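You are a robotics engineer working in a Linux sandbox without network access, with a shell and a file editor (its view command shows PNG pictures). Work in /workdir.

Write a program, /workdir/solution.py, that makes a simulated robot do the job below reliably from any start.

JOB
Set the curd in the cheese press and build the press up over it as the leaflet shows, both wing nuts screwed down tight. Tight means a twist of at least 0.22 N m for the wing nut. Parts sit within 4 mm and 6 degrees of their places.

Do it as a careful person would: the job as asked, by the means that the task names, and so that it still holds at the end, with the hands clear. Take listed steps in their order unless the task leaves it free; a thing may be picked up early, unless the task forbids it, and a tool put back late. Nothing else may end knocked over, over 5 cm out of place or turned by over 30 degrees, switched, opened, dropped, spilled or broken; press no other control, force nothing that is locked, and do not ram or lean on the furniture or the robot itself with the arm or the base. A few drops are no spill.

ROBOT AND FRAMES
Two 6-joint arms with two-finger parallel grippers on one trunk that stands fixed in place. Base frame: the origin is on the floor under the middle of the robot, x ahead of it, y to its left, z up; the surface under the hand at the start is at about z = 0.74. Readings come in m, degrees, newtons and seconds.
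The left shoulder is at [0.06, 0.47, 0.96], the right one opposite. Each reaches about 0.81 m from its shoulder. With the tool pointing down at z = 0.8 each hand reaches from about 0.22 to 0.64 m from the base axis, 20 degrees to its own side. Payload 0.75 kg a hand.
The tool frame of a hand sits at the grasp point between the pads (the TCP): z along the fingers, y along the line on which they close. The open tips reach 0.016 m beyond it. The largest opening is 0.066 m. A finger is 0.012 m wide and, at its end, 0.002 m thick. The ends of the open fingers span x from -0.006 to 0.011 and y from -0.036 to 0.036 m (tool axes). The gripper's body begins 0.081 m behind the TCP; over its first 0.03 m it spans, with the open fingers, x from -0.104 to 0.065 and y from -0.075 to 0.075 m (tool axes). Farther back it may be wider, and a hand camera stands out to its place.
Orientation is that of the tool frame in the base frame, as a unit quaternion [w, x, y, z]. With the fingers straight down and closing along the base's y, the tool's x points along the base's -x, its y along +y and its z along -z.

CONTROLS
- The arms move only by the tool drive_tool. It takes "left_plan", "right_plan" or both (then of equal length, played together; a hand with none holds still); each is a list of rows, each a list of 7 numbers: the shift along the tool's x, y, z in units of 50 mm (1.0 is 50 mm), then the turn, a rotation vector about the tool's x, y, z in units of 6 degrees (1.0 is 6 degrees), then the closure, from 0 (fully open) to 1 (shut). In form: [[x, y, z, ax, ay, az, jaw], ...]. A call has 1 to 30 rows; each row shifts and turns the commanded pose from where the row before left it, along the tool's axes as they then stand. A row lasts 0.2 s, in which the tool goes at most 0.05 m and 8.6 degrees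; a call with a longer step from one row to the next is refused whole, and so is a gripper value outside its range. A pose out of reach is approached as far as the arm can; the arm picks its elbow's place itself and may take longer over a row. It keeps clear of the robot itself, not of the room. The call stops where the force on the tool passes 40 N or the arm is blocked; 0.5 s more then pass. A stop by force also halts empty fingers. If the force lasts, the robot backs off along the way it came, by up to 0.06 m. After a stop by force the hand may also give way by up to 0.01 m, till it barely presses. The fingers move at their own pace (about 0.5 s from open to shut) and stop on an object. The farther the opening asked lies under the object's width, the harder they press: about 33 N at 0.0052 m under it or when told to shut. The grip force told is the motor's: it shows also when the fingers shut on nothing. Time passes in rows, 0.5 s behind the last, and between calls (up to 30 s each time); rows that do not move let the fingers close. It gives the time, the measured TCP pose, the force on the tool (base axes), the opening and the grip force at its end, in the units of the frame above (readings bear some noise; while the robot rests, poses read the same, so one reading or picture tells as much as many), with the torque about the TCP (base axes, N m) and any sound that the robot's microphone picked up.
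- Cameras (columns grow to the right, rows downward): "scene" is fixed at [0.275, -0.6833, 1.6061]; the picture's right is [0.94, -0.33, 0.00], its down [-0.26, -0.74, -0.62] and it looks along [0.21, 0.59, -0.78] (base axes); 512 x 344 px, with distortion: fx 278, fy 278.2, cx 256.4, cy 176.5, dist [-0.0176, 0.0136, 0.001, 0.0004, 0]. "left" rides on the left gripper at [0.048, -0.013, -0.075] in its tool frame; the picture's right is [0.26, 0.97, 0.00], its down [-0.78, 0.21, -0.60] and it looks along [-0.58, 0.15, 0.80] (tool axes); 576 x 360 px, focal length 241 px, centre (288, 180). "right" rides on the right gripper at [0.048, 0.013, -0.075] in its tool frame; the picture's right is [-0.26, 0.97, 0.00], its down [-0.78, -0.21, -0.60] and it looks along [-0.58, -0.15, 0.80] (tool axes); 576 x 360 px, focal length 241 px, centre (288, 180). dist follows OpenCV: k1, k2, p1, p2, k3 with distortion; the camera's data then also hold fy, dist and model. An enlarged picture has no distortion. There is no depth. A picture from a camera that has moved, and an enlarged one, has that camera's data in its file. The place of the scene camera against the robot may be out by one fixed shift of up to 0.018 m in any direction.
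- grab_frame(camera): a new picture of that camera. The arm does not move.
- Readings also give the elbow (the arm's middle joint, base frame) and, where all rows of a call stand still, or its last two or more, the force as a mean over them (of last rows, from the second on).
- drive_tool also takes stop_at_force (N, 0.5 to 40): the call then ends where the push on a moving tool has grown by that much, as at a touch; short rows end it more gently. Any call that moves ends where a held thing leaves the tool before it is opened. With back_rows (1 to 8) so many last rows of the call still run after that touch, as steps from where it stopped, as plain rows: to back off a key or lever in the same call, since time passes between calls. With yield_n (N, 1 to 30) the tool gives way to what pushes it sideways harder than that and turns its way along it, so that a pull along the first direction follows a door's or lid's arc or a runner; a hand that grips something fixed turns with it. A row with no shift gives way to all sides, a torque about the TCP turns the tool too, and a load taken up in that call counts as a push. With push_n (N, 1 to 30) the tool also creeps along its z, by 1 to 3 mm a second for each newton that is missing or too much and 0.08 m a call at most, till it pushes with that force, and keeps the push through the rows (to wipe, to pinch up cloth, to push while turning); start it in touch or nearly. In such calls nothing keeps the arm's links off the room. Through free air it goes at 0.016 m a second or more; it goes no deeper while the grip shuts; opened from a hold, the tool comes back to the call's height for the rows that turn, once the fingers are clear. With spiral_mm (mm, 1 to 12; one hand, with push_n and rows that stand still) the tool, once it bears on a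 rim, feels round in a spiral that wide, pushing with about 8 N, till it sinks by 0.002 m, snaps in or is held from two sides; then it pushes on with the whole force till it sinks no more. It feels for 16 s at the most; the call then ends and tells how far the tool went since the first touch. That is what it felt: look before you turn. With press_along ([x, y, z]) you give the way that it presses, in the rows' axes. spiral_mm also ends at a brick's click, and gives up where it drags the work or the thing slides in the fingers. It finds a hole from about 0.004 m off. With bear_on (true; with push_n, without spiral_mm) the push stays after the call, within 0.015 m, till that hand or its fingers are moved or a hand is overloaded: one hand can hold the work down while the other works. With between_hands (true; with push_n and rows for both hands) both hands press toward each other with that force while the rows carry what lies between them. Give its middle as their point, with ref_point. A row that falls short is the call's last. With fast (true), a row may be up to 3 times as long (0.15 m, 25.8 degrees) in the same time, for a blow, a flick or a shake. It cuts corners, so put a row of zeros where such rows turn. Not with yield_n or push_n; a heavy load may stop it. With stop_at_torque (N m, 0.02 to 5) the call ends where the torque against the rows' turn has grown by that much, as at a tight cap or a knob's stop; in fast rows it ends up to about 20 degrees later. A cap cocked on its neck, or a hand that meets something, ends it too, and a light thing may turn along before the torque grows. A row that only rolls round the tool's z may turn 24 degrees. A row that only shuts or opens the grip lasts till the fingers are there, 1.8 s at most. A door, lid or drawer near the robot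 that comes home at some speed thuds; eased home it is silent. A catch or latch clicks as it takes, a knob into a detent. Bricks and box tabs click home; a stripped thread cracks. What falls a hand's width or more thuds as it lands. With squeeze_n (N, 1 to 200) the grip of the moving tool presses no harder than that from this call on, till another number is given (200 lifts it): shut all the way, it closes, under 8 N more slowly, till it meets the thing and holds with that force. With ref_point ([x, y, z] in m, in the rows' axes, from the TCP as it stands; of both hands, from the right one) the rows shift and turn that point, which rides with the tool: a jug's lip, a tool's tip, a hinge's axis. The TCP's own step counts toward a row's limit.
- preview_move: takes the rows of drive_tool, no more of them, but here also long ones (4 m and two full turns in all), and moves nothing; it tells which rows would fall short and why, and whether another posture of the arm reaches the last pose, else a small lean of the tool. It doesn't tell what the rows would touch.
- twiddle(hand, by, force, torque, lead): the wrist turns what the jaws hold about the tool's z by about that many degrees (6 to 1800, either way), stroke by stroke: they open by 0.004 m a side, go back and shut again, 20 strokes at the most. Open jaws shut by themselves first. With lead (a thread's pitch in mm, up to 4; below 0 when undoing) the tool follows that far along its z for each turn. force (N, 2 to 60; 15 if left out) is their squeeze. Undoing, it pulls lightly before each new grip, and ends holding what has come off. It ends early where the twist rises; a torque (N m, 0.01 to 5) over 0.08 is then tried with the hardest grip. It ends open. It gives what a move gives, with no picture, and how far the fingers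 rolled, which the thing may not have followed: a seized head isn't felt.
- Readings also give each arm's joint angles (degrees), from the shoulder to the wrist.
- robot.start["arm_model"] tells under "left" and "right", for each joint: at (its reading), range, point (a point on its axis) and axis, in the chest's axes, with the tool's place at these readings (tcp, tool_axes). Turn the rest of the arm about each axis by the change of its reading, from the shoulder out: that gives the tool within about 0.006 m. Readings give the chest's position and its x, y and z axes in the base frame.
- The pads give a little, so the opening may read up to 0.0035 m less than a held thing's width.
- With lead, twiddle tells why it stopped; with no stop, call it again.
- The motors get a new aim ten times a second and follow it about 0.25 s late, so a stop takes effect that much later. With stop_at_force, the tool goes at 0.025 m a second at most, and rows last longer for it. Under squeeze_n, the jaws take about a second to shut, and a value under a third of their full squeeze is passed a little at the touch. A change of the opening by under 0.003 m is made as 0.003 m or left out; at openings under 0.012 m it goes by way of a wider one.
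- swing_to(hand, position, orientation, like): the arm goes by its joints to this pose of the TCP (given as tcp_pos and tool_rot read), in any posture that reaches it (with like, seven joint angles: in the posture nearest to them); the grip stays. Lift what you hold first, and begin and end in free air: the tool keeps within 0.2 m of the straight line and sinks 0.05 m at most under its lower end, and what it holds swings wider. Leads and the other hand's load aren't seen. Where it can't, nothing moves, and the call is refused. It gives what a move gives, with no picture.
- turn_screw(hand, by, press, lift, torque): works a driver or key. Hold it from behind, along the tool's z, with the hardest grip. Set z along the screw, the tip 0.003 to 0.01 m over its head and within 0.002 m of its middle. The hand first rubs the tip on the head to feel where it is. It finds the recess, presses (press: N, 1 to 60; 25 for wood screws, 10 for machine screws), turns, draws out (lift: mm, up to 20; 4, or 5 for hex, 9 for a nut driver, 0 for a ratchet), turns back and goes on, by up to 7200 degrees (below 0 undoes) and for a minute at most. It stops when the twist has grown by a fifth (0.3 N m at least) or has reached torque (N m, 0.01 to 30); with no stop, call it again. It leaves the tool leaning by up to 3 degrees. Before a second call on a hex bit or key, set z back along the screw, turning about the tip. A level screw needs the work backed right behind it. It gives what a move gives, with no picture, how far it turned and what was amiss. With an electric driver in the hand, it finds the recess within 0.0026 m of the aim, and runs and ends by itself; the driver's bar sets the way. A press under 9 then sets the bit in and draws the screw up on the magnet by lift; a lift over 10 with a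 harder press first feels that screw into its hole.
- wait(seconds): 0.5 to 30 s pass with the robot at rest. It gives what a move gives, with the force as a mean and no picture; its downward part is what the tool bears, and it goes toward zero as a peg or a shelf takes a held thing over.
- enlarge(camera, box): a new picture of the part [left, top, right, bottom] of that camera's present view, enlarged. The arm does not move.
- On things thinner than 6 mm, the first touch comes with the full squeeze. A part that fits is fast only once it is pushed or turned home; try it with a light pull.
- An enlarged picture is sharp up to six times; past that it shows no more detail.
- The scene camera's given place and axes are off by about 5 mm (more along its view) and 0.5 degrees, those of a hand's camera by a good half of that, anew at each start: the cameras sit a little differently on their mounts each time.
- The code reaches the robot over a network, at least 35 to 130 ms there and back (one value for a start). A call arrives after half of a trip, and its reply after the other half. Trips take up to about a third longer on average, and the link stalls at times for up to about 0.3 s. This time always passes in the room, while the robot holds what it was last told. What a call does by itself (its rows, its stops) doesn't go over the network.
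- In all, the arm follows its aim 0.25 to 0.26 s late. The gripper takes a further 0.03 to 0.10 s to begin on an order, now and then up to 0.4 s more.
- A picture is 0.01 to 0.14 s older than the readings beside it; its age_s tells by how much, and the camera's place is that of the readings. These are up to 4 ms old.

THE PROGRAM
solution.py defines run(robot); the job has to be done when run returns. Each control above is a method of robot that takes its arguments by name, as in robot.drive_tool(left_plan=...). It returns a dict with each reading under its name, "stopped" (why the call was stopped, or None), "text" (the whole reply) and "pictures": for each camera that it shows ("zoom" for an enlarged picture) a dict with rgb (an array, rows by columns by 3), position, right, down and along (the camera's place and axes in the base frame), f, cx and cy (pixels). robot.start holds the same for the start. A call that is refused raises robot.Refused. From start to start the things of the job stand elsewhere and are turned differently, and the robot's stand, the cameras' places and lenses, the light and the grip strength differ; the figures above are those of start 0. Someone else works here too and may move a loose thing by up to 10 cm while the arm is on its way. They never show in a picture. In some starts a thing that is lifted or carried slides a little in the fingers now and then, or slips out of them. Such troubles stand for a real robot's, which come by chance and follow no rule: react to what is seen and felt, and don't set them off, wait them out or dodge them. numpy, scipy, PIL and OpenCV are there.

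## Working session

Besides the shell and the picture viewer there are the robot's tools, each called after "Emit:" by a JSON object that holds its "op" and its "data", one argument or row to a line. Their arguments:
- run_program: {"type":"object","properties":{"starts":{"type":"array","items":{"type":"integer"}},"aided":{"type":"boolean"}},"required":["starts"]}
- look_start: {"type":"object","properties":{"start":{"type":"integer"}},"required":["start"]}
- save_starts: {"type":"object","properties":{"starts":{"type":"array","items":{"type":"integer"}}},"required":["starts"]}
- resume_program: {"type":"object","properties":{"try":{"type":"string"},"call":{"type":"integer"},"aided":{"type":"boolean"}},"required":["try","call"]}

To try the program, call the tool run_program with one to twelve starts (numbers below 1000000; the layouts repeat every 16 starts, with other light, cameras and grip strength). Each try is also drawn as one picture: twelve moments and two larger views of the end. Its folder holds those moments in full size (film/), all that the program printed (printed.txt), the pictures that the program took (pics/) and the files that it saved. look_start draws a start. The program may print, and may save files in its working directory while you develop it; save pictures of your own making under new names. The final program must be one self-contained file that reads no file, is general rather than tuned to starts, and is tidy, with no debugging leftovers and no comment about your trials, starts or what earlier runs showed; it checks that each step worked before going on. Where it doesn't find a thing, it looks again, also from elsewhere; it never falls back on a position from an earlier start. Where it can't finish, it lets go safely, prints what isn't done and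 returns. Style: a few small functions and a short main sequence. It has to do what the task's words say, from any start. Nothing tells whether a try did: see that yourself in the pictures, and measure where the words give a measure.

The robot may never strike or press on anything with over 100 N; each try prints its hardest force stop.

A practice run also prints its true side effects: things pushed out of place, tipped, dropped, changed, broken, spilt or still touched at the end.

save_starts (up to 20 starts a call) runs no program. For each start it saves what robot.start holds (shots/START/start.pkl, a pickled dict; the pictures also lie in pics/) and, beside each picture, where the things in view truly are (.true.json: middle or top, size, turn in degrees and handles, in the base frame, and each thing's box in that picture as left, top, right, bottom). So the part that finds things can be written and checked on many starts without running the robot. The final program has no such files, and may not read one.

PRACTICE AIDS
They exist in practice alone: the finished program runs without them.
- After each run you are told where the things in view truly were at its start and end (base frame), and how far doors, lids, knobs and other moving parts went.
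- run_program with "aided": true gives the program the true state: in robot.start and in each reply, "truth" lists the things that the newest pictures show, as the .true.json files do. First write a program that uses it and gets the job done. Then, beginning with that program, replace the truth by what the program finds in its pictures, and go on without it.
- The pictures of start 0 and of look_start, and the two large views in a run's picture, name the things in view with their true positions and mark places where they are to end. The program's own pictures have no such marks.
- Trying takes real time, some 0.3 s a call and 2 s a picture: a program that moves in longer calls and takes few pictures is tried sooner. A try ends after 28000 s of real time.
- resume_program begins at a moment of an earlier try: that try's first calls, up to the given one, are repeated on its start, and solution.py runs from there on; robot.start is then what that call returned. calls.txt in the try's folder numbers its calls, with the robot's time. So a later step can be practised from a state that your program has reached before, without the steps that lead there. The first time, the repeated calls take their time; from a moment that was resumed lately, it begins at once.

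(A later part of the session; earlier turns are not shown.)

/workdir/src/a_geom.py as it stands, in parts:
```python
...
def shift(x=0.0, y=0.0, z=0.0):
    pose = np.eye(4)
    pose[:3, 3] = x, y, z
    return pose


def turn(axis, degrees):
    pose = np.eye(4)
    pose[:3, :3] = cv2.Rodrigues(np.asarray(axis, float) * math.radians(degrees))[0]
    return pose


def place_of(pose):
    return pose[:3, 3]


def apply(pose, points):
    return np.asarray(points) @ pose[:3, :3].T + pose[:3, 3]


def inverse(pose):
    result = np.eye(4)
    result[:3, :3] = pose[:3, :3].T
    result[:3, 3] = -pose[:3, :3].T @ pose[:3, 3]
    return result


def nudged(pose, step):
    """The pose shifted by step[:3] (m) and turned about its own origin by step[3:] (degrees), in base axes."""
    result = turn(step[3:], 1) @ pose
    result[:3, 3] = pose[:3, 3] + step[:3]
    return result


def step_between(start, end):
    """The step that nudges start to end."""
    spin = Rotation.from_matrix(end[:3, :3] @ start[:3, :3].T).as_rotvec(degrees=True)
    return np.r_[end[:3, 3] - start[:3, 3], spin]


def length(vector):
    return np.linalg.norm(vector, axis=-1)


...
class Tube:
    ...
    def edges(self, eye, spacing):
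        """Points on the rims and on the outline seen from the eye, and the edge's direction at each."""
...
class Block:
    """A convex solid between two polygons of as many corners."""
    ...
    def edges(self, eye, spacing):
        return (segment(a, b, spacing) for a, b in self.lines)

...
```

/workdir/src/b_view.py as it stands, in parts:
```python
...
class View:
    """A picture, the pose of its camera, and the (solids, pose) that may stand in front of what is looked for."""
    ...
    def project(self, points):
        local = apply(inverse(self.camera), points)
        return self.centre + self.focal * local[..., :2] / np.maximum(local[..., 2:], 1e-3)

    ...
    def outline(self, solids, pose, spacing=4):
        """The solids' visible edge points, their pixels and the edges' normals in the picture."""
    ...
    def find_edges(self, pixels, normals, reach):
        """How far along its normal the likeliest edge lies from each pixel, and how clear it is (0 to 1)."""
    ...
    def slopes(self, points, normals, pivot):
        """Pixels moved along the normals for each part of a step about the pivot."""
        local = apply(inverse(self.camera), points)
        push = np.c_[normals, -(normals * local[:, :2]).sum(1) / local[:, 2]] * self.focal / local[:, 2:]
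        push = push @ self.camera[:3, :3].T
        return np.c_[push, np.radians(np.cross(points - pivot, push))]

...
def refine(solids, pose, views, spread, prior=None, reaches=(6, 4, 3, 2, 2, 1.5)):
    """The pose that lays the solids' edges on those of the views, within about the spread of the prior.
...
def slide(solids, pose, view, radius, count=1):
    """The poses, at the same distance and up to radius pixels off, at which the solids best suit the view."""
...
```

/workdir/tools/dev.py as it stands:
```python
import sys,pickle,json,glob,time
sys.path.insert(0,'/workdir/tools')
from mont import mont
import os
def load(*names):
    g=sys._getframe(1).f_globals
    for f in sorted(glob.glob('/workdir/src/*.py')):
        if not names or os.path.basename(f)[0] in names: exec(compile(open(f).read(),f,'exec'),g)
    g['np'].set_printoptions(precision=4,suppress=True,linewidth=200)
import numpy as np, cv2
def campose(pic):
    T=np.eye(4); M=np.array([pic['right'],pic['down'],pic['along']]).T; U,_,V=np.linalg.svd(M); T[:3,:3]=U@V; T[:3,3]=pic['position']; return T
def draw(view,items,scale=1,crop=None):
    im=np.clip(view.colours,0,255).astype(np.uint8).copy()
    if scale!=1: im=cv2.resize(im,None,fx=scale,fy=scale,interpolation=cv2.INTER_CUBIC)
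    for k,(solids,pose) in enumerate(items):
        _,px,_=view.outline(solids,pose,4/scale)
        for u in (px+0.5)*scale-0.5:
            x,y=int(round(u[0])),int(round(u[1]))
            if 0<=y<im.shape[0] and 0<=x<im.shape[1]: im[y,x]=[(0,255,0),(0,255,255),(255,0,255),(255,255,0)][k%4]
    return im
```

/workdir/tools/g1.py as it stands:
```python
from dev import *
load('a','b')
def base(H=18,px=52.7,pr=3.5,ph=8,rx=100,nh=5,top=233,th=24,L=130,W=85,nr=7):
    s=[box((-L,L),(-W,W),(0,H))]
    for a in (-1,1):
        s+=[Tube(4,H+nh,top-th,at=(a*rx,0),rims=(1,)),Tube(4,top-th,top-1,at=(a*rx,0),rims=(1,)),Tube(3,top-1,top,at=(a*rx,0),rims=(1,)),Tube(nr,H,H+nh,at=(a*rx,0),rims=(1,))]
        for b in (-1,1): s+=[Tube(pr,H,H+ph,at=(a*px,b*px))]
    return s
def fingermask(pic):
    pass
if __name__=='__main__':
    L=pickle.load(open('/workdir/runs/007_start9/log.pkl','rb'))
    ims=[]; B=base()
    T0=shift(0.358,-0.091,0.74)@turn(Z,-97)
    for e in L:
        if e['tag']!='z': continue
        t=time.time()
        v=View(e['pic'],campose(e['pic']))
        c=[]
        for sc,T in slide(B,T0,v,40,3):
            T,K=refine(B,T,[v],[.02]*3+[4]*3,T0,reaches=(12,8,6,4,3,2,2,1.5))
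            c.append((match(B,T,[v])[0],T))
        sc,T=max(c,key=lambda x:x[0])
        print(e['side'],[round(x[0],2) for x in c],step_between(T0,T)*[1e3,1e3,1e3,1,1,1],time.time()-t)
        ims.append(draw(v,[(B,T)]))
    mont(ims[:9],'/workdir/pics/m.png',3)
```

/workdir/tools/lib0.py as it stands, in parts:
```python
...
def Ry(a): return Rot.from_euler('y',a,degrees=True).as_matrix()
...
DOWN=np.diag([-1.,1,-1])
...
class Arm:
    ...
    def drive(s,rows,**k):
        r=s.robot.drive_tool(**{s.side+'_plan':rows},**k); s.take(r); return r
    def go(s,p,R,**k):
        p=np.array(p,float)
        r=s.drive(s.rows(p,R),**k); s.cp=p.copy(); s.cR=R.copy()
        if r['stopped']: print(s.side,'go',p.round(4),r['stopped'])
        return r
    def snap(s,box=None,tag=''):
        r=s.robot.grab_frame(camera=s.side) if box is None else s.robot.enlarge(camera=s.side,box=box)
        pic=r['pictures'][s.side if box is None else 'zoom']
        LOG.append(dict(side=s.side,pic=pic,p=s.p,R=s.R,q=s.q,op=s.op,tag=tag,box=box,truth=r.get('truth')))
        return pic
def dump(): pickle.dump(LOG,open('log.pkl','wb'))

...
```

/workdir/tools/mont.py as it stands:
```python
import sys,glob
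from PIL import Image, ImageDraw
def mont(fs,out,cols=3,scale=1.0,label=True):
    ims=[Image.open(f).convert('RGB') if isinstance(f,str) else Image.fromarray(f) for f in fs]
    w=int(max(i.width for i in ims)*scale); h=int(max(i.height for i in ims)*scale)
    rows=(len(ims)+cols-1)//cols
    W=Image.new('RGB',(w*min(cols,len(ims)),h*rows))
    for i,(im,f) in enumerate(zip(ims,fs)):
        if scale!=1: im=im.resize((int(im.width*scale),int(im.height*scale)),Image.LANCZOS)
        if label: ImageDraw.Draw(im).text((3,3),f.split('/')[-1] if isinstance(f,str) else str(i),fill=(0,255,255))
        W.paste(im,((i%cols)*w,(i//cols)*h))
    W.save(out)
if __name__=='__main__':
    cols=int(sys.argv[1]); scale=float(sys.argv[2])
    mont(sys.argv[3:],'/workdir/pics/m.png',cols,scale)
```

View /workdir/pics/m.png

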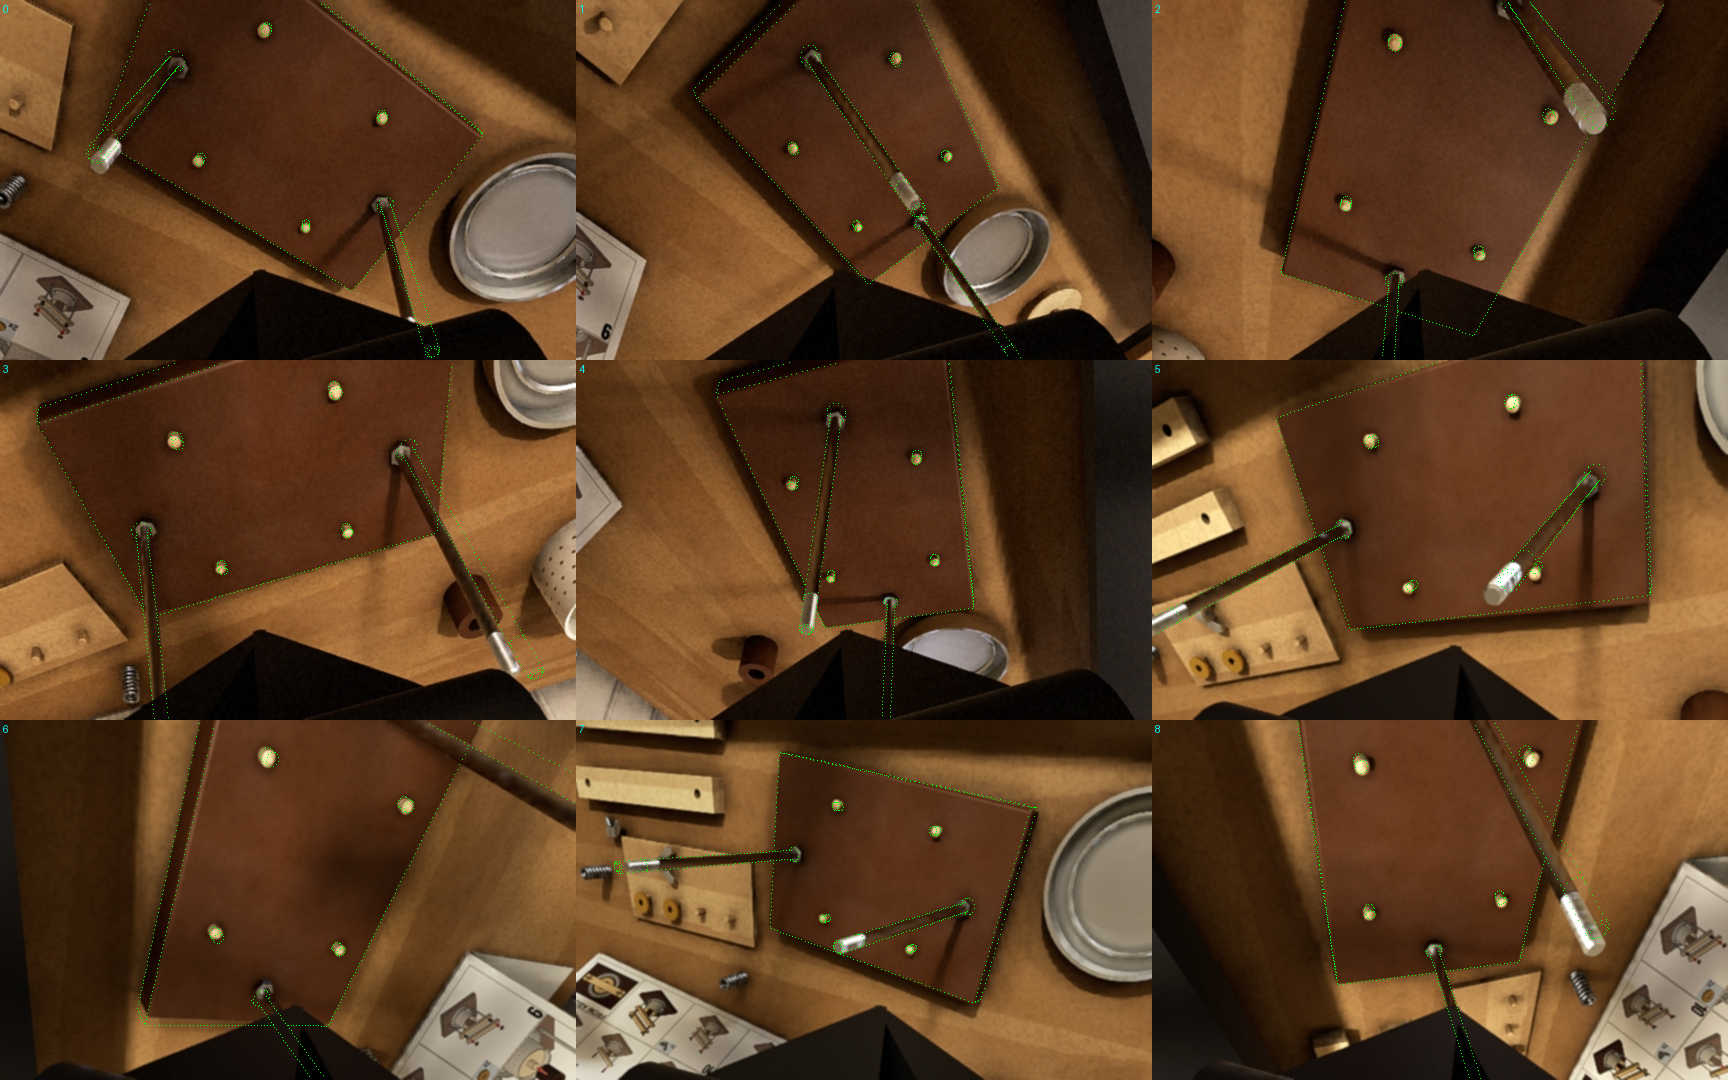

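```bash
cd /workdir/tools; cat > gfit.py <<'EOF'
from dev import *
load('a','b')
def joint_fit(make,par,free,obs,spread,reaches=(4,3,2,2,1.5,1.5),psd=2.0,verbose=True):
    """obs: list of [view,pose,prior]. Fits shape params (mm) and poses."""
    par=dict(par); par0=dict(par); nf=len(free)
    for reach in reaches:
        S=make(**par); H=np.eye(nf)/psd**2; g=np.array([(par0[k]-par[k])/psd**2 for k in free]); keep=[]
        for o in obs:
            v,T,T0=o; eye=apply(inverse(T),v.eye); sp=3*length(eye)/v.focal
            pts,px,n=v.outline(S,T,3)
            if len(pts)<5: keep.append(None); continue
            gaps,clear=v.find_edges(px,n,reach)
            J=v.slopes(pts,n,place_of(T)); G=np.zeros((len(pts),nf))
            allp=lambda S_:[np.concatenate([e[0] for e in s.edges(eye,sp)]) for s in S_]
            a0=allp(S); P0=np.concatenate(a0); idx=spatial.cKDTree(apply(T,P0)).query(pts)[1]
            for j,k in enumerate(free):
                for h in (1e-4,-1e-4):
                    a1=allp(make(**{**par,k:par[k]+h}))
                    if all(len(x)==len(y) for x,y in zip(a0,a1)): break
                G[:,j]=((v.project(apply(T,np.concatenate(a1)[idx]))-px)*n).sum(1)/h
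            w=clear**2/(1+(gaps/(0.4*reach))**2)**2/1.5**2
            St=np.diag(1/np.square(spread)); A=J.T*w@J+St; b=J.T*w@gaps+St@step_between(T,T0); Cc=J.T*w@G
            Ai=np.linalg.inv(A); H+=G.T*w@G-Cc.T@Ai@Cc; g+=G.T*w@gaps-Cc.T@Ai@b; keep.append((Ai,b,Cc))
        d=np.linalg.solve(H,g)
        for k,x in zip(free,d): par[k]+=x
        for o,kk in zip(obs,keep):
            if kk: o[1]=nudged(o[1],kk[0]@(kk[1]-kk[2]@d))
    sd=np.sqrt(np.diag(np.linalg.inv(H)))
    if verbose: print({k:'%.2f+-%.2f'%(par[k],s) for k,s in zip(free,sd)})
    return par
EOF
cat > g2.py <<'EOF'
from gfit import *
from g1 import base
L=[e for e in pickle.load(open('/workdir/runs/007_start9/log.pkl','rb')) if e['tag']=='z']
pk={0:dict(h1=(177,68),t1=(102,162),h2=(381,204),p=[(264,31),(381,119),(198,161),(305,229)]),
1:dict(h1=(236,56),t1=(336,203),h2=(344,221),p=[(320,58),(371,157),(216,149),(281,227)]),
3:dict(h1=(145,168),h2=(400,93),t2=(514,309),p=[(174,81),(335,32),(220,208),(347,172)]),
4:dict(h1=(259,59),t1=(232,266),h2=(314,240),p=[(340,99),(359,201),(215,124),(254,218)]),
5:dict(h1=(192,167),h2=(437,124),t2=(343,236),p=[(218,80),(361,44),(256,228),(383,214)]),
7:dict(h1=(219,135),t1=(53,145),h2=(386,187),t2=(263,227),p=[(261,85),(360,111),(247,198),(334,230)])}
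T0=shift(0.358,-0.091,0.74)@turn(Z,-97)
V={k:View(L[k]['pic'],campose(L[k]['pic'])) for k in pk}
def res(x):
    rx,hz,top=x[:3]; r=[]
    for i,(k,d) in enumerate(pk.items()):
        T=nudged(T0,x[3+6*i:9+6*i]); P=[];U=[]
        for n,p in dict(h1=(rx,0,hz),h2=(-rx,0,hz),t1=(rx,0,top),t2=(-rx,0,top)).items():
            if n in d: P.append(p);U.append(d[n])
        for p,u in zip([(52.7,-52.7,25),(-52.7,-52.7,25),(52.7,52.7,25),(-52.7,52.7,25)],d['p']): P.append(p);U.append(u)
        r.append((V[k].project(apply(T,np.array(P)*MM))-U).ravel())
    return np.concatenate(r)
s=optimize.least_squares(res,np.r_[100,23,233,np.zeros(36)],x_scale='jac'); print(s.x[:3],np.std(s.fun))
obs=[[V[k],nudged(T0,s.x[3+6*i:9+6*i]),T0] for i,k in enumerate(pk)]
par=dict(H=18,px=52.7,pr=3.5,ph=8,rx=s.x[0],nh=5,top=233,th=24,L=130,W=85,nr=7)
par=joint_fit(base,par,['H','px','pr','ph','rx','nh','top','th','nr'],obs,[.03]*3+[5]*3,reaches=(5,4,3,3,2,2,1.5,1.5))
mont([draw(o[0],[(base(**par),o[1])],1.5) for o in obs],'/workdir/pics/m.png',2)
EOF
python3 g2.py
```

```text
[ 95.3076  24.7707 223.6375] 0.46168764181627864
{'H': '21.43+-0.43', 'px': '53.30+-0.08', 'pr': '3.99+-0.08', 'ph': '6.53+-0.28', 'rx': '95.74+-0.11', 'nh': '7.12+-0.46', 'top': '235.59+-0.68', 'th': '23.10+-0.68', 'nr': '6.83+-0.14'}
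```

View /workdir/pics/m.png

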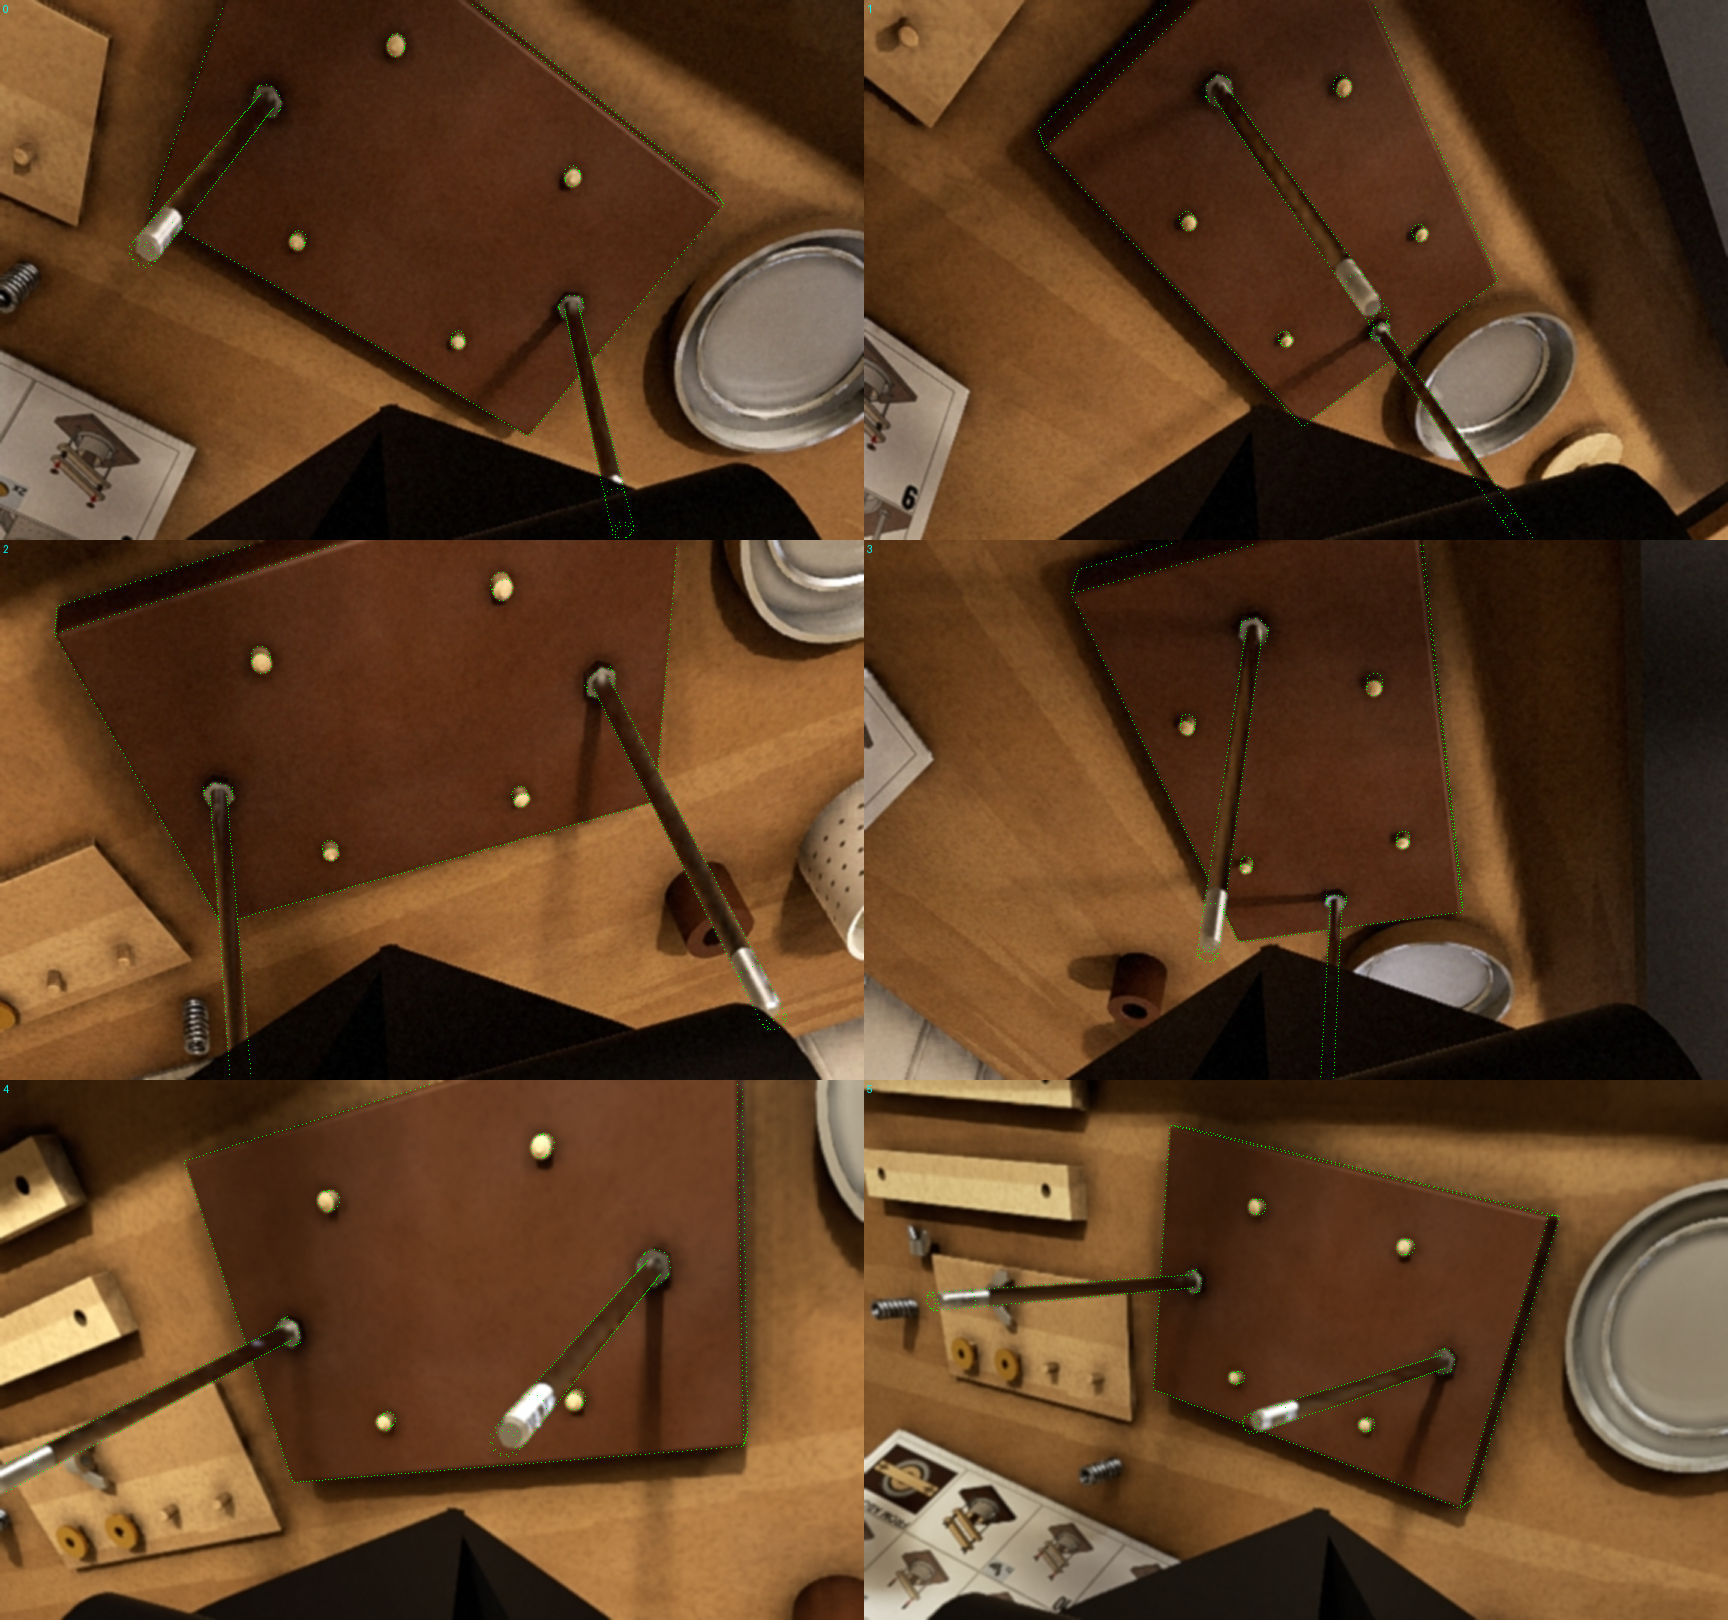

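```bash
cd /workdir/tools; sed -i 's/(52.7,-52.7,25),(-52.7,-52.7,25),(52.7,52.7,25),(-52.7,52.7,25)/(53.4,-53.4,29),(-53.4,-53.4,29),(53.4,53.4,29),(-53.4,53.4,29)/; s/^par=dict(H=18.*/par=dict(H=22,px=53.4,pr=4,ph=7,rx=96,nh=6.5,top=s.x[2],th=22,L=130,W=85,nr=7)/; s/reaches=(5,4,3,3,2,2,1.5,1.5)/reaches=(3,3,2,2,1.5,1.5,1.5)/' g2.py; python3 g2.py
cd /workdir; cat > tools/e5.py <<'EOF'
def run(robot):
    A={'right':Arm(robot,'right'),'left':Arm(robot,'left')}
    for s,a in A.items():
        sg=1 if s=='left' else -1
        a.go([a.p[0]-0.02,a.p[1]+0.02*sg,max(a.p[2],1.03)],DOWN); a.go([0.3,0.38*sg,1.06],DOWN)
        a.go([0.5,0.40*sg,1.2],Ry(-62)@DOWN)
        for j in (0,0.25,0.5,0.75,1):
            a.drive([[0]*6+[j]]*3); a.snap(tag='w'); a.snap([168,50,408,200],tag='z')
            print(a.op)
    dump()
EOF
cat tools/lib0.py tools/e5.py > solution.py
```

```text
[ 96.5736  28.7677 230.2759] 0.4616876417204152
{'H': '22.15+-0.43', 'px': '53.42+-0.08', 'pr': '4.01+-0.07', 'ph': '6.42+-0.27', 'rx': '95.84+-0.11', 'nh': '7.29+-0.43', 'top': '229.49+-0.64', 'th': '22.95+-0.63', 'nr': '6.89+-0.13'}
```

Emit:
{"op": "run_program", "data": {
  "starts": [2,5,12,23],
  "aided": true
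}}

```text
start 2: the program ran to its end; ended at 26 s after 36 calls; force stops 0; side effects: none; picture: runs/009_start2/film.png
truly, at the start (base frame, m): press base middle [0.456, -0.005, 0.857], turned 98.0 degrees; whey dish middle [0.314, 0.252, 0.752], turned -79.0 degrees; curd hoop middle [0.497, 0.244, 0.777], turned -53.0 degrees; round follower middle [0.486, 0.405, 0.756], turned 93.0 degrees; pusher block middle [0.367, 0.461, 0.762], turned 46.0 degrees; cross bar middle [0.306, -0.266, 0.749], turned -92.0 degrees; coil spring middle [0.224, -0.128, 0.76], turned 169.0 degrees; coil spring middle [0.572, -0.232, 0.76], turned 12.0 degrees; cross bar middle [0.257, 0.017, 0.749], turned -84.0 degrees; brass washer middle [0.451, -0.342, 0.757], turned -85.0 degrees; brass washer middle [0.456, -0.397, 0.757], turned -85.0 degrees; wing nut middle [0.546, -0.317, 0.748], turned 51.0 degrees; wing nut middle [0.366, -0.396, 0.747], turned -118.0 degrees; press parts board middle [0.424, -0.324, 0.751], turned -85.0 degrees; leaflet middle [0.723, -0.205, 0.873], turned -91.0 degrees
truly, at the end (base frame, m): press base middle [0.456, -0.005, 0.857], turned 98.0 degrees; whey dish middle [0.314, 0.252, 0.752], turned -79.0 degrees; curd hoop middle [0.497, 0.244, 0.777], turned -53.0 degrees; round follower middle [0.486, 0.405, 0.756], turned 93.0 degrees; pusher block middle [0.367, 0.461, 0.762], turned 46.0 degrees; cross bar middle [0.306, -0.266, 0.749], turned -92.0 degrees; coil spring middle [0.572, -0.232, 0.76], turned 12.0 degrees; cross bar middle [0.257, 0.017, 0.749], turned -84.0 degrees; brass washer middle [0.451, -0.342, 0.757], turned -85.0 degrees; brass washer middle [0.456, -0.397, 0.757], turned -85.0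 degrees; wing nut middle [0.546, -0.317, 0.748], turned 51.0 degrees; wing nut middle [0.366, -0.396, 0.747], turned -118.0 degrees
0.0659
0.05
0.033
0.0169
0.0
0.0659
0.05
0.033
0.0169
0.0

start 5: the program ran to its end; ended at 25 s after 36 calls; force stops 0; side effects: none; picture: runs/009_start5/film.png
truly, at the start (base frame, m): press base middle [0.424, 0.018, 0.857], turned -88.0 degrees; whey dish middle [0.303, 0.245, 0.752], turned -90.0 degrees; curd hoop middle [0.554, 0.229, 0.777], turned -97.0 degrees; round follower middle [0.508, 0.378, 0.756], turned 179.0 degrees; pusher block middle [0.303, 0.407, 0.762], turned -141.0 degrees; cross bar middle [0.249, -0.256, 0.749], turned 110.0 degrees; coil spring middle [0.24, 0.002, 0.76], turned 114.0 degrees; coil spring middle [0.551, -0.268, 0.76], turned 60.0 degrees; cross bar middle [0.353, -0.301, 0.749], turned -88.0 degrees; brass washer middle [0.49, -0.305, 0.757], turned -90.0 degrees; brass washer middle [0.49, -0.36, 0.757], turned -90.0 degrees; wing nut middle [0.512, -0.189, 0.756], turned -140.0 degrees; wing nut middle [0.549, -0.407, 0.748], turned -112.0 degrees; press parts board middle [0.465, -0.285, 0.751], turned -90.0 degrees; leaflet middle [0.711, -0.237, 0.873], turned -82.0 degrees
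truly, at the end (base frame, m): press base middle [0.424, 0.018, 0.857], turned -88.0 degrees; whey dish middle [0.303, 0.245, 0.752], turned -90.0 degrees; curd hoop middle [0.554, 0.229, 0.777], turned -97.0 degrees; round follower middle [0.508, 0.378, 0.756], turned 179.0 degrees; pusher block middle [0.303, 0.407, 0.762], turned -141.0 degrees; cross bar middle [0.249, -0.256, 0.749], turned 110.0 degrees; coil spring middle [0.24, 0.002, 0.76], turned 114.0 degrees; coil spring middle [0.551, -0.268, 0.76], turned 60.0 degrees; cross bar middle [0.353, -0.301, 0.749], turned -88.0 degrees; brass washer middle [0.49, -0.305, 0.757], turned -90.0 degrees; brass washer middle [0.49, -0.36, 0.757], turned -90.0 degrees; wing nut middle [0.549, -0.407, 0.748], turned -112.0 degrees
0.0661
0.0499
0.0331
0.0171
0.0
0.0661
0.0499
0.0331
0.0171
0.0

start 12: the program ran to its end; ended at 27 s after 36 calls; force stops 0; side effects: none; picture: runs/009_start12/film.png
truly, at the start (base frame, m): press base middle [0.548, 0.032, 0.857], turned 7.0 degrees; whey dish middle [0.28, 0.254, 0.752], turned -88.0 degrees; curd hoop middle [0.501, 0.22, 0.777], turned 18.0 degrees; round follower middle [0.415, 0.411, 0.756], turned -43.0 degrees; pusher block middle [0.23, 0.009, 0.762], turned -117.0 degrees; cross bar middle [0.396, -0.117, 0.749], turned -3.0 degrees; coil spring middle [0.467, -0.455, 0.76], turned 24.0 degrees; cross bar middle [0.317, -0.351, 0.749], turned 79.0 degrees; brass washer middle [0.49, -0.305, 0.757], turned -90.0 degrees; brass washer middle [0.49, -0.36, 0.757], turned -90.0 degrees; wing nut middle [0.327, 0.045, 0.748], turned 160.0 degrees; wing nut middle [0.407, -0.425, 0.748], turned 110.0 degrees; press parts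 board middle [0.465, -0.285, 0.751], turned -90.0 degrees
truly, at the end (base frame, m): press base middle [0.548, 0.032, 0.857], turned 7.0 degrees; whey dish middle [0.28, 0.254, 0.752], turned -88.0 degrees; curd hoop middle [0.501, 0.22, 0.777], turned 18.0 degrees; round follower middle [0.415, 0.411, 0.756], turned -43.0 degrees; pusher block middle [0.23, 0.009, 0.762], turned -117.0 degrees; cross bar middle [0.396, -0.117, 0.749], turned -3.0 degrees; coil spring middle [0.467, -0.455, 0.76], turned 24.0 degrees; coil spring middle [0.559, -0.178, 0.76], turned 98.0 degrees; cross bar middle [0.317, -0.351, 0.749], turned 79.0 degrees; brass washer middle [0.49, -0.305, 0.757], turned -90.0 degrees; brass washer middle [0.49, -0.36, 0.757], turned -90.0 degrees; wing nut middle [0.327, 0.045, 0.748], turned 160.0 degrees; wing nut middle [0.407, -0.425, 0.748], turned 110.0 degrees; leaflet middle [0.711, -0.333, 0.873], turned -88.0 degrees
0.0659
0.05
0.033
0.0169
0.0
0.0659
0.05
0.033
0.0169
0.0

start 23: the program ran to its end; ended at 24 s after 36 calls; force stops 0; side effects: none; picture: runs/009_start23/film.png
truly, at the start (base frame, m): press base middle [0.465, 0.05, 0.857], turned -90.0 degrees; whey dish middle [0.344, 0.277, 0.752], turned 96.0 degrees; curd hoop middle [0.652, 0.078, 0.777], turned -15.0 degrees; round follower middle [0.446, 0.463, 0.756], turned 115.0 degrees; pusher block middle [0.301, 0.424, 0.762], turned -61.0 degrees; cross bar middle [0.306, -0.166, 0.749], turned 89.0 degrees; coil spring middle [0.496, -0.373, 0.76], turned -56.0 degrees; coil spring middle [0.607, -0.068, 0.76], turned 17.0 degrees; cross bar middle [0.383, -0.278, 0.749], turned -102.0 degrees; brass washer middle [0.553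, -0.244, 0.757], turned -86.0 degrees; brass washer middle [0.557, -0.299, 0.757], turned -86.0 degrees; wing nut middle [0.524, -0.104, 0.748], turned 179.0 degrees; wing nut middle [0.589, -0.373, 0.748], turned -23.0 degrees; press parts board middle [0.527, -0.226, 0.751], turned -86.0 degrees
truly, at the end (base frame, m): press base middle [0.465, 0.05, 0.857], turned -90.0 degrees; whey dish middle [0.344, 0.277, 0.752], turned 96.0 degrees; curd hoop middle [0.652, 0.078, 0.777], turned -15.0 degrees; round follower middle [0.446, 0.463, 0.756], turned 115.0 degrees; pusher block middle [0.301, 0.424, 0.762], turned -61.0 degrees; cross bar middle [0.306, -0.166, 0.749], turned 89.0 degrees; coil spring middle [0.496, -0.373, 0.76], turned -56.0 degrees; coil spring middle [0.607, -0.068, 0.76], turned 17.0 degrees; cross bar middle [0.383, -0.278, 0.749], turned -102.0 degrees; brass washer middle [0.553, -0.244, 0.757], turned -86.0 degrees; brass washer middle [0.557, -0.299, 0.757], turned -86.0 degrees; wing nut middle [0.524, -0.104, 0.748], turned 179.0 degrees; wing nut middle [0.589, -0.373, 0.748], turned -23.0 degrees
0.066
0.0499
0.0331
0.017
0.0
0.066
0.0499
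0.0331
0.017
0.0
```

```bash
cd /workdir; python3 - <<'EOF'
import sys; sys.path.insert(0,'tools')
from dev import *
L=pickle.load(open('runs/009_start5/log.pkl','rb'))
g=lambda e:(255*(e['pic']['rgb']/255.)**0.55).astype(np.uint8)
mont([g(L[i]) for i in (0,1,4,5,8,9)],'pics/m.png',2,1.5)
print([L[i]['op'] for i in range(0,20,2)], L[1]['pic']['f'],L[1]['pic']['cx'],L[1]['pic']['cy'])
EOF
```

```text
[0.0661, 0.0499, 0.0331, 0.0171, 0.0, 0.0661, 0.0499, 0.0331, 0.0171, 0.0] 579.2 288.0 312.0
```

View /workdir/pics/m.png

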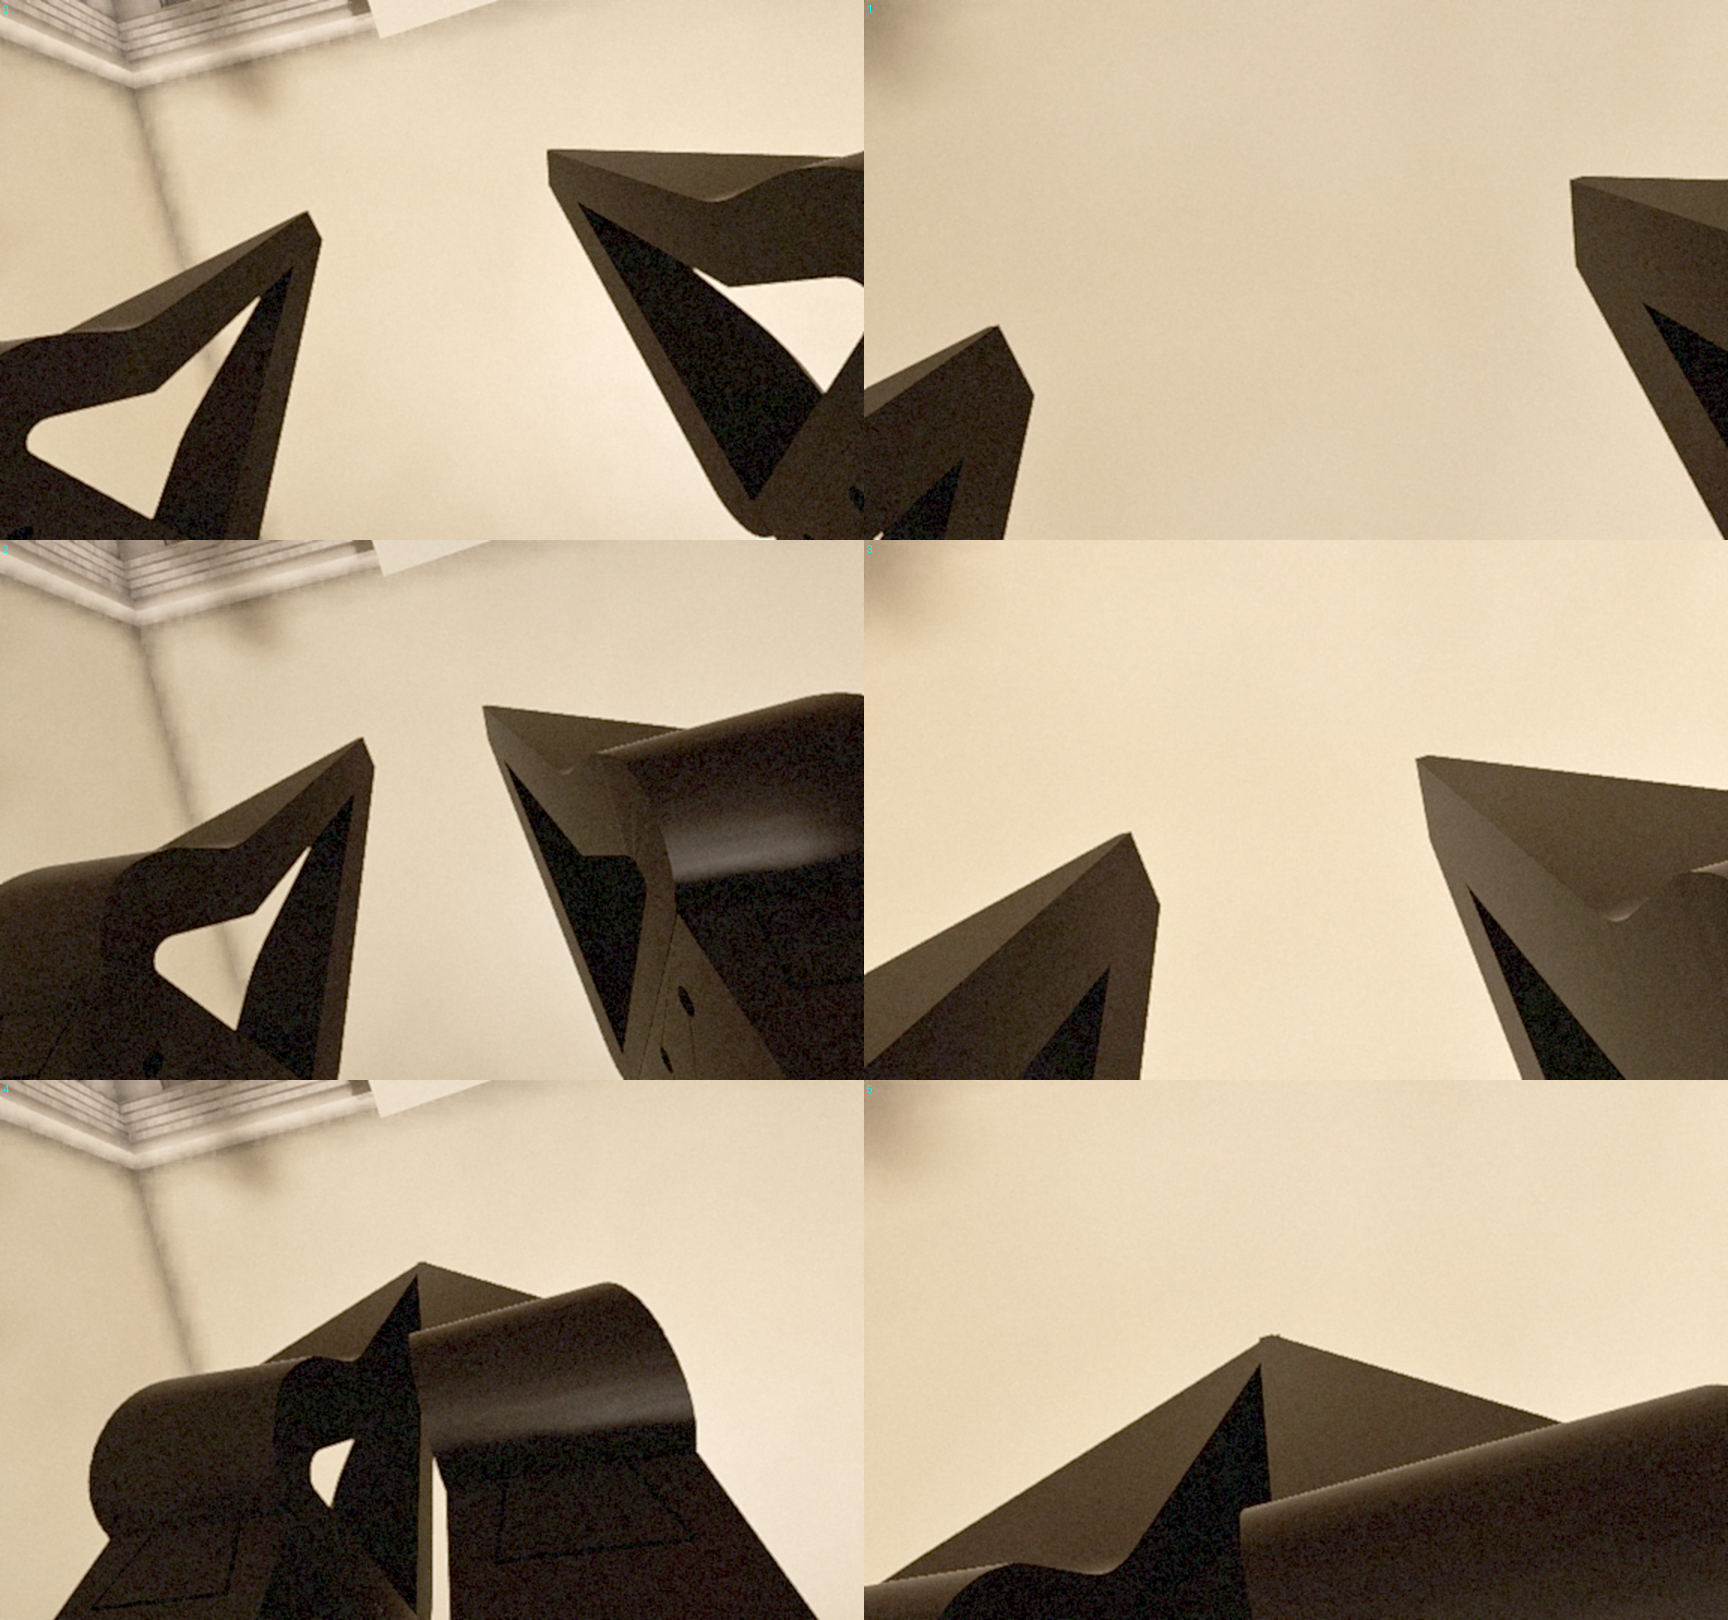

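```bash
cd /workdir/tools; cat > g3.py <<'EOF'
from gfit import *
def mount(side):
    sg=1 if side=='left' else -1
    M=np.array([[0.256*sg,0.9667,0],[-0.7756,0.2055*sg,-0.5968],[-0.5769,0.1528*sg,0.8024]]).T; U,_,V=np.linalg.svd(M)
    T=np.eye(4); T[:3,:3]=U@V; T[:3,3]=[0.0484,-0.0129*sg,-0.074]; return T
if __name__=='__main__':
    L=pickle.load(open('/workdir/runs/009_start5/log.pkl','rb'))
    def bp(i,pts,y,ox=0,oy=0):
        v=View(L[i]['pic'],mount('right')); r=v.ray((np.array(pts)-[ox,oy]+.5)/1.5-.5)
        print(((v.eye+r*((y-v.eye[1])/r[:,1])[:,None])*1000).round(1).tolist())
    bp(0,[(307,212),(321,240),(259,540),(135,329),(292,268),(210,540),(260,297),(157,391),(27,441)],-0.033)
    bp(0,[(548,151),(550,185),(730,510),(717,203),(580,203),(752,497),(790,170),(850,168)],0.033)
    bp(4,[(362,738),(374,767),(339,1078),(235,849),(160,850),(110,900)],-0.01655,0,540)
    def tri(a,b):
        A=[];B=[]
        for i,u,sg in (a,b):
            v=View(L[i]['pic'],mount('right')); r=v.ray((np.array(u)+.5)/1.5-.5); o=v.eye-sg*Y*L[i]['op']/2
            P=np.eye(3)-np.outer(r,r); A.append(P);B.append(P@o)
        print((np.linalg.lstsq(np.concatenate(A),np.concatenate(B))[0]*1000).round(1))
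    tri((4,(597,753-540),1),(8,(410,1335-1080),1)); tri((4,(845,693-540),1),(8,(610,1284-1080),1))
    tri((4,(690,729-540),1),(8,(545,1298-1080),1)); tri((0,(830,157),1),(4,(690,729-540),1))
    tri((4,(677,912-540),1),(8,(421,1450-1080),1))
EOF
python3 g3.py
```

```text
[[11.3, -33.0, 17.0], [2.0, -33.0, 16.6], [-13.5, -33.0, -52.7], [25.2, -33.0, -41.0], [6.8, -33.0, -3.6], [-2.7, -33.0, -55.8], [10.7, -33.0, -18.5], [17.5, -33.0, -45.1], [25.7, -33.0, -56.1]]
[[12.3, 33.0, 14.9], [2.8, 33.0, 15.4], [-3.2, 33.0, -57.9], [28.6, 33.0, -45.7], [9.9, 33.0, -8.9], [3.2, 33.0, -59.0], [34.0, 33.0, -51.4], [35.5, 33.0, -54.9]]
[[11.4, -16.5, 17.0], [1.9, -16.5, 17.0], [-9.6, -16.6, -54.8], [26.4, -16.5, -43.0], [33.0, -16.5, -50.0], [33.3, -16.5, -55.9]]
[ 30.8   6.2 -46.6]
[ 32.   23.4 -47.5]
[ 23.9  20.9 -34.5]
[ 20.   24.6 -28.7]
[ 27.4   6.6 -58.7]
```

```bash
cd /workdir/tools; cat > g4.py <<'EOF'
from gfit import *
from g3 import mount
def fingers(op,xa=1,xb=11,xc=-6.5,xd=22,t0=1.5,t1=17,xe=22,zt=16):
    return [Block(*([(x,s*(op*500+y),z) for x,y in ring] for z,ring in ((zt,[(xa,0),(xb,0),(xb,t0),(xa,t0)]),(-25,[(xc,0),(xd,0),(xe,t1),(xc,t1)])))) for s in (-1,1)]
def rear(op): return [box((-20,36),sorted((s*(op*500+4),s*(op*500+30))),(-64,-43)) for s in (-1,1)]+[box((-30,30),(-90,90),(-26,-24))]
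par=dict(xa=1,xb=11,xc=-6.5,xd=22,t0=1.5,t1=17,xe=22,zt=16); free=list(par)
cams=[]
for st in (2,5,12,23):
    L=pickle.load(open(f'/workdir/runs/009_start{st}/log.pkl','rb'))
    for side in ('right','left'):
        vs=[(View(e['pic'],mount(side),[(rear(e['op']),np.eye(4),0)]),e['op']) for e in L if e['side']==side and e['op']>0.03]
        F=fingers(vs[0][1],**par); v=vs[0][0]
        T=slide(F,np.eye(4),v,16)[0][1]
        T,_=refine(F,T,[v,vs[1][0]],[.004]*3+[.4]*3,np.eye(4),reaches=(10,8,6,4,3))
        cams.append([vs,T,side])
for reach in (5,4,3,2,2,1.5):
    D=[]
    for ci,(vs,T,side) in enumerate(cams):
        for v,op in vs:
            S=fingers(op,**par); eye=apply(inverse(T),v.eye)
            pts,px,n=v.outline(S,T); g,c=v.find_edges(px,n,reach); ok=c>0.6
            pl=apply(inverse(T),pts); lines=np.array([l for s in S for l in s.lines])
            d=lines[:,1]-lines[:,0]; t=np.clip(((pl[:,None]-lines[:,0])*d).sum(-1)/(d*d).sum(-1),0,1)
            li=length(lines[:,0]+t[...,None]*d-pl[:,None]).argmin(1); t=t[np.arange(len(li)),li]
            D.append((ci,v,op,li[ok],t[ok],n[ok],(px+g[:,None]*n)[ok]))
    def res(x):
        p=dict(zip(free,x)); r=[]; LL={}
        for ci,v,op,li,t,n,m in D:
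            k=round(op,4)
            if k not in LL: LL[k]=np.array([l for s in fingers(op,**p) for l in s.lines])
            l=LL[k][li]; P=l[:,0]+t[:,None]*(l[:,1]-l[:,0])
            r.append(((v.project(apply(nudged(np.eye(4),x[8+6*ci:14+6*ci]*([MM]*3+[1]*3)),P))-m)*n).sum(1))
        r.append((x[8:].reshape(-1,6)/([2.5]*3+[.3]*3)).ravel()*2); r.append([(x[7]-16)*30,(x[1]-11)*10])
        return np.concatenate(r)
    x0=np.r_[[par[k] for k in free],np.concatenate([step_between(np.eye(4),c[1])*([1e3]*3+[1]*3) for c in cams])]
    s=optimize.least_squares(res,x0,loss='soft_l1',f_scale=reach*.3,max_nfev=8)
    par=dict(zip(free,s.x))
    for ci,c in enumerate(cams): c[1]=nudged(np.eye(4),s.x[8+6*ci:14+6*ci]*([MM]*3+[1]*3))
print({k:round(float(v),2) for k,v in par.items()},np.median(abs(s.fun))); print(s.x[8:].reshape(-1,6).round(2))
mont([draw(v,[(fingers(op,**par),cams[k][1])]) for k,j in ((0,0),(0,5),(3,4)) for v,op in [cams[k][0][j]]],'/workdir/pics/m.png',3)
EOF
python3 g4.py
```

```text
{'xa': 1.0, 'xb': 11.0, 'xc': -6.5, 'xd': 22.0, 't0': 1.5, 't1': 17.0, 'xe': 22.0, 'zt': 16.0} 0.0
[[-0.  0. -0.  0.  0.  0.]
 [-0. -0. -0.  0.  0.  0.]
 [-0.  0. -0.  0.  0.  0.]
 [-0. -0. -0.  0.  0.  0.]
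 [-0.  0. -0.  0.  0.  0.]
 [ 0.  0. -0.  0.  0.  0.]
 [-0.  0. -0.  0.  0.  0.]
 [-0.  0. -0.  0.  0.  0.]]
```

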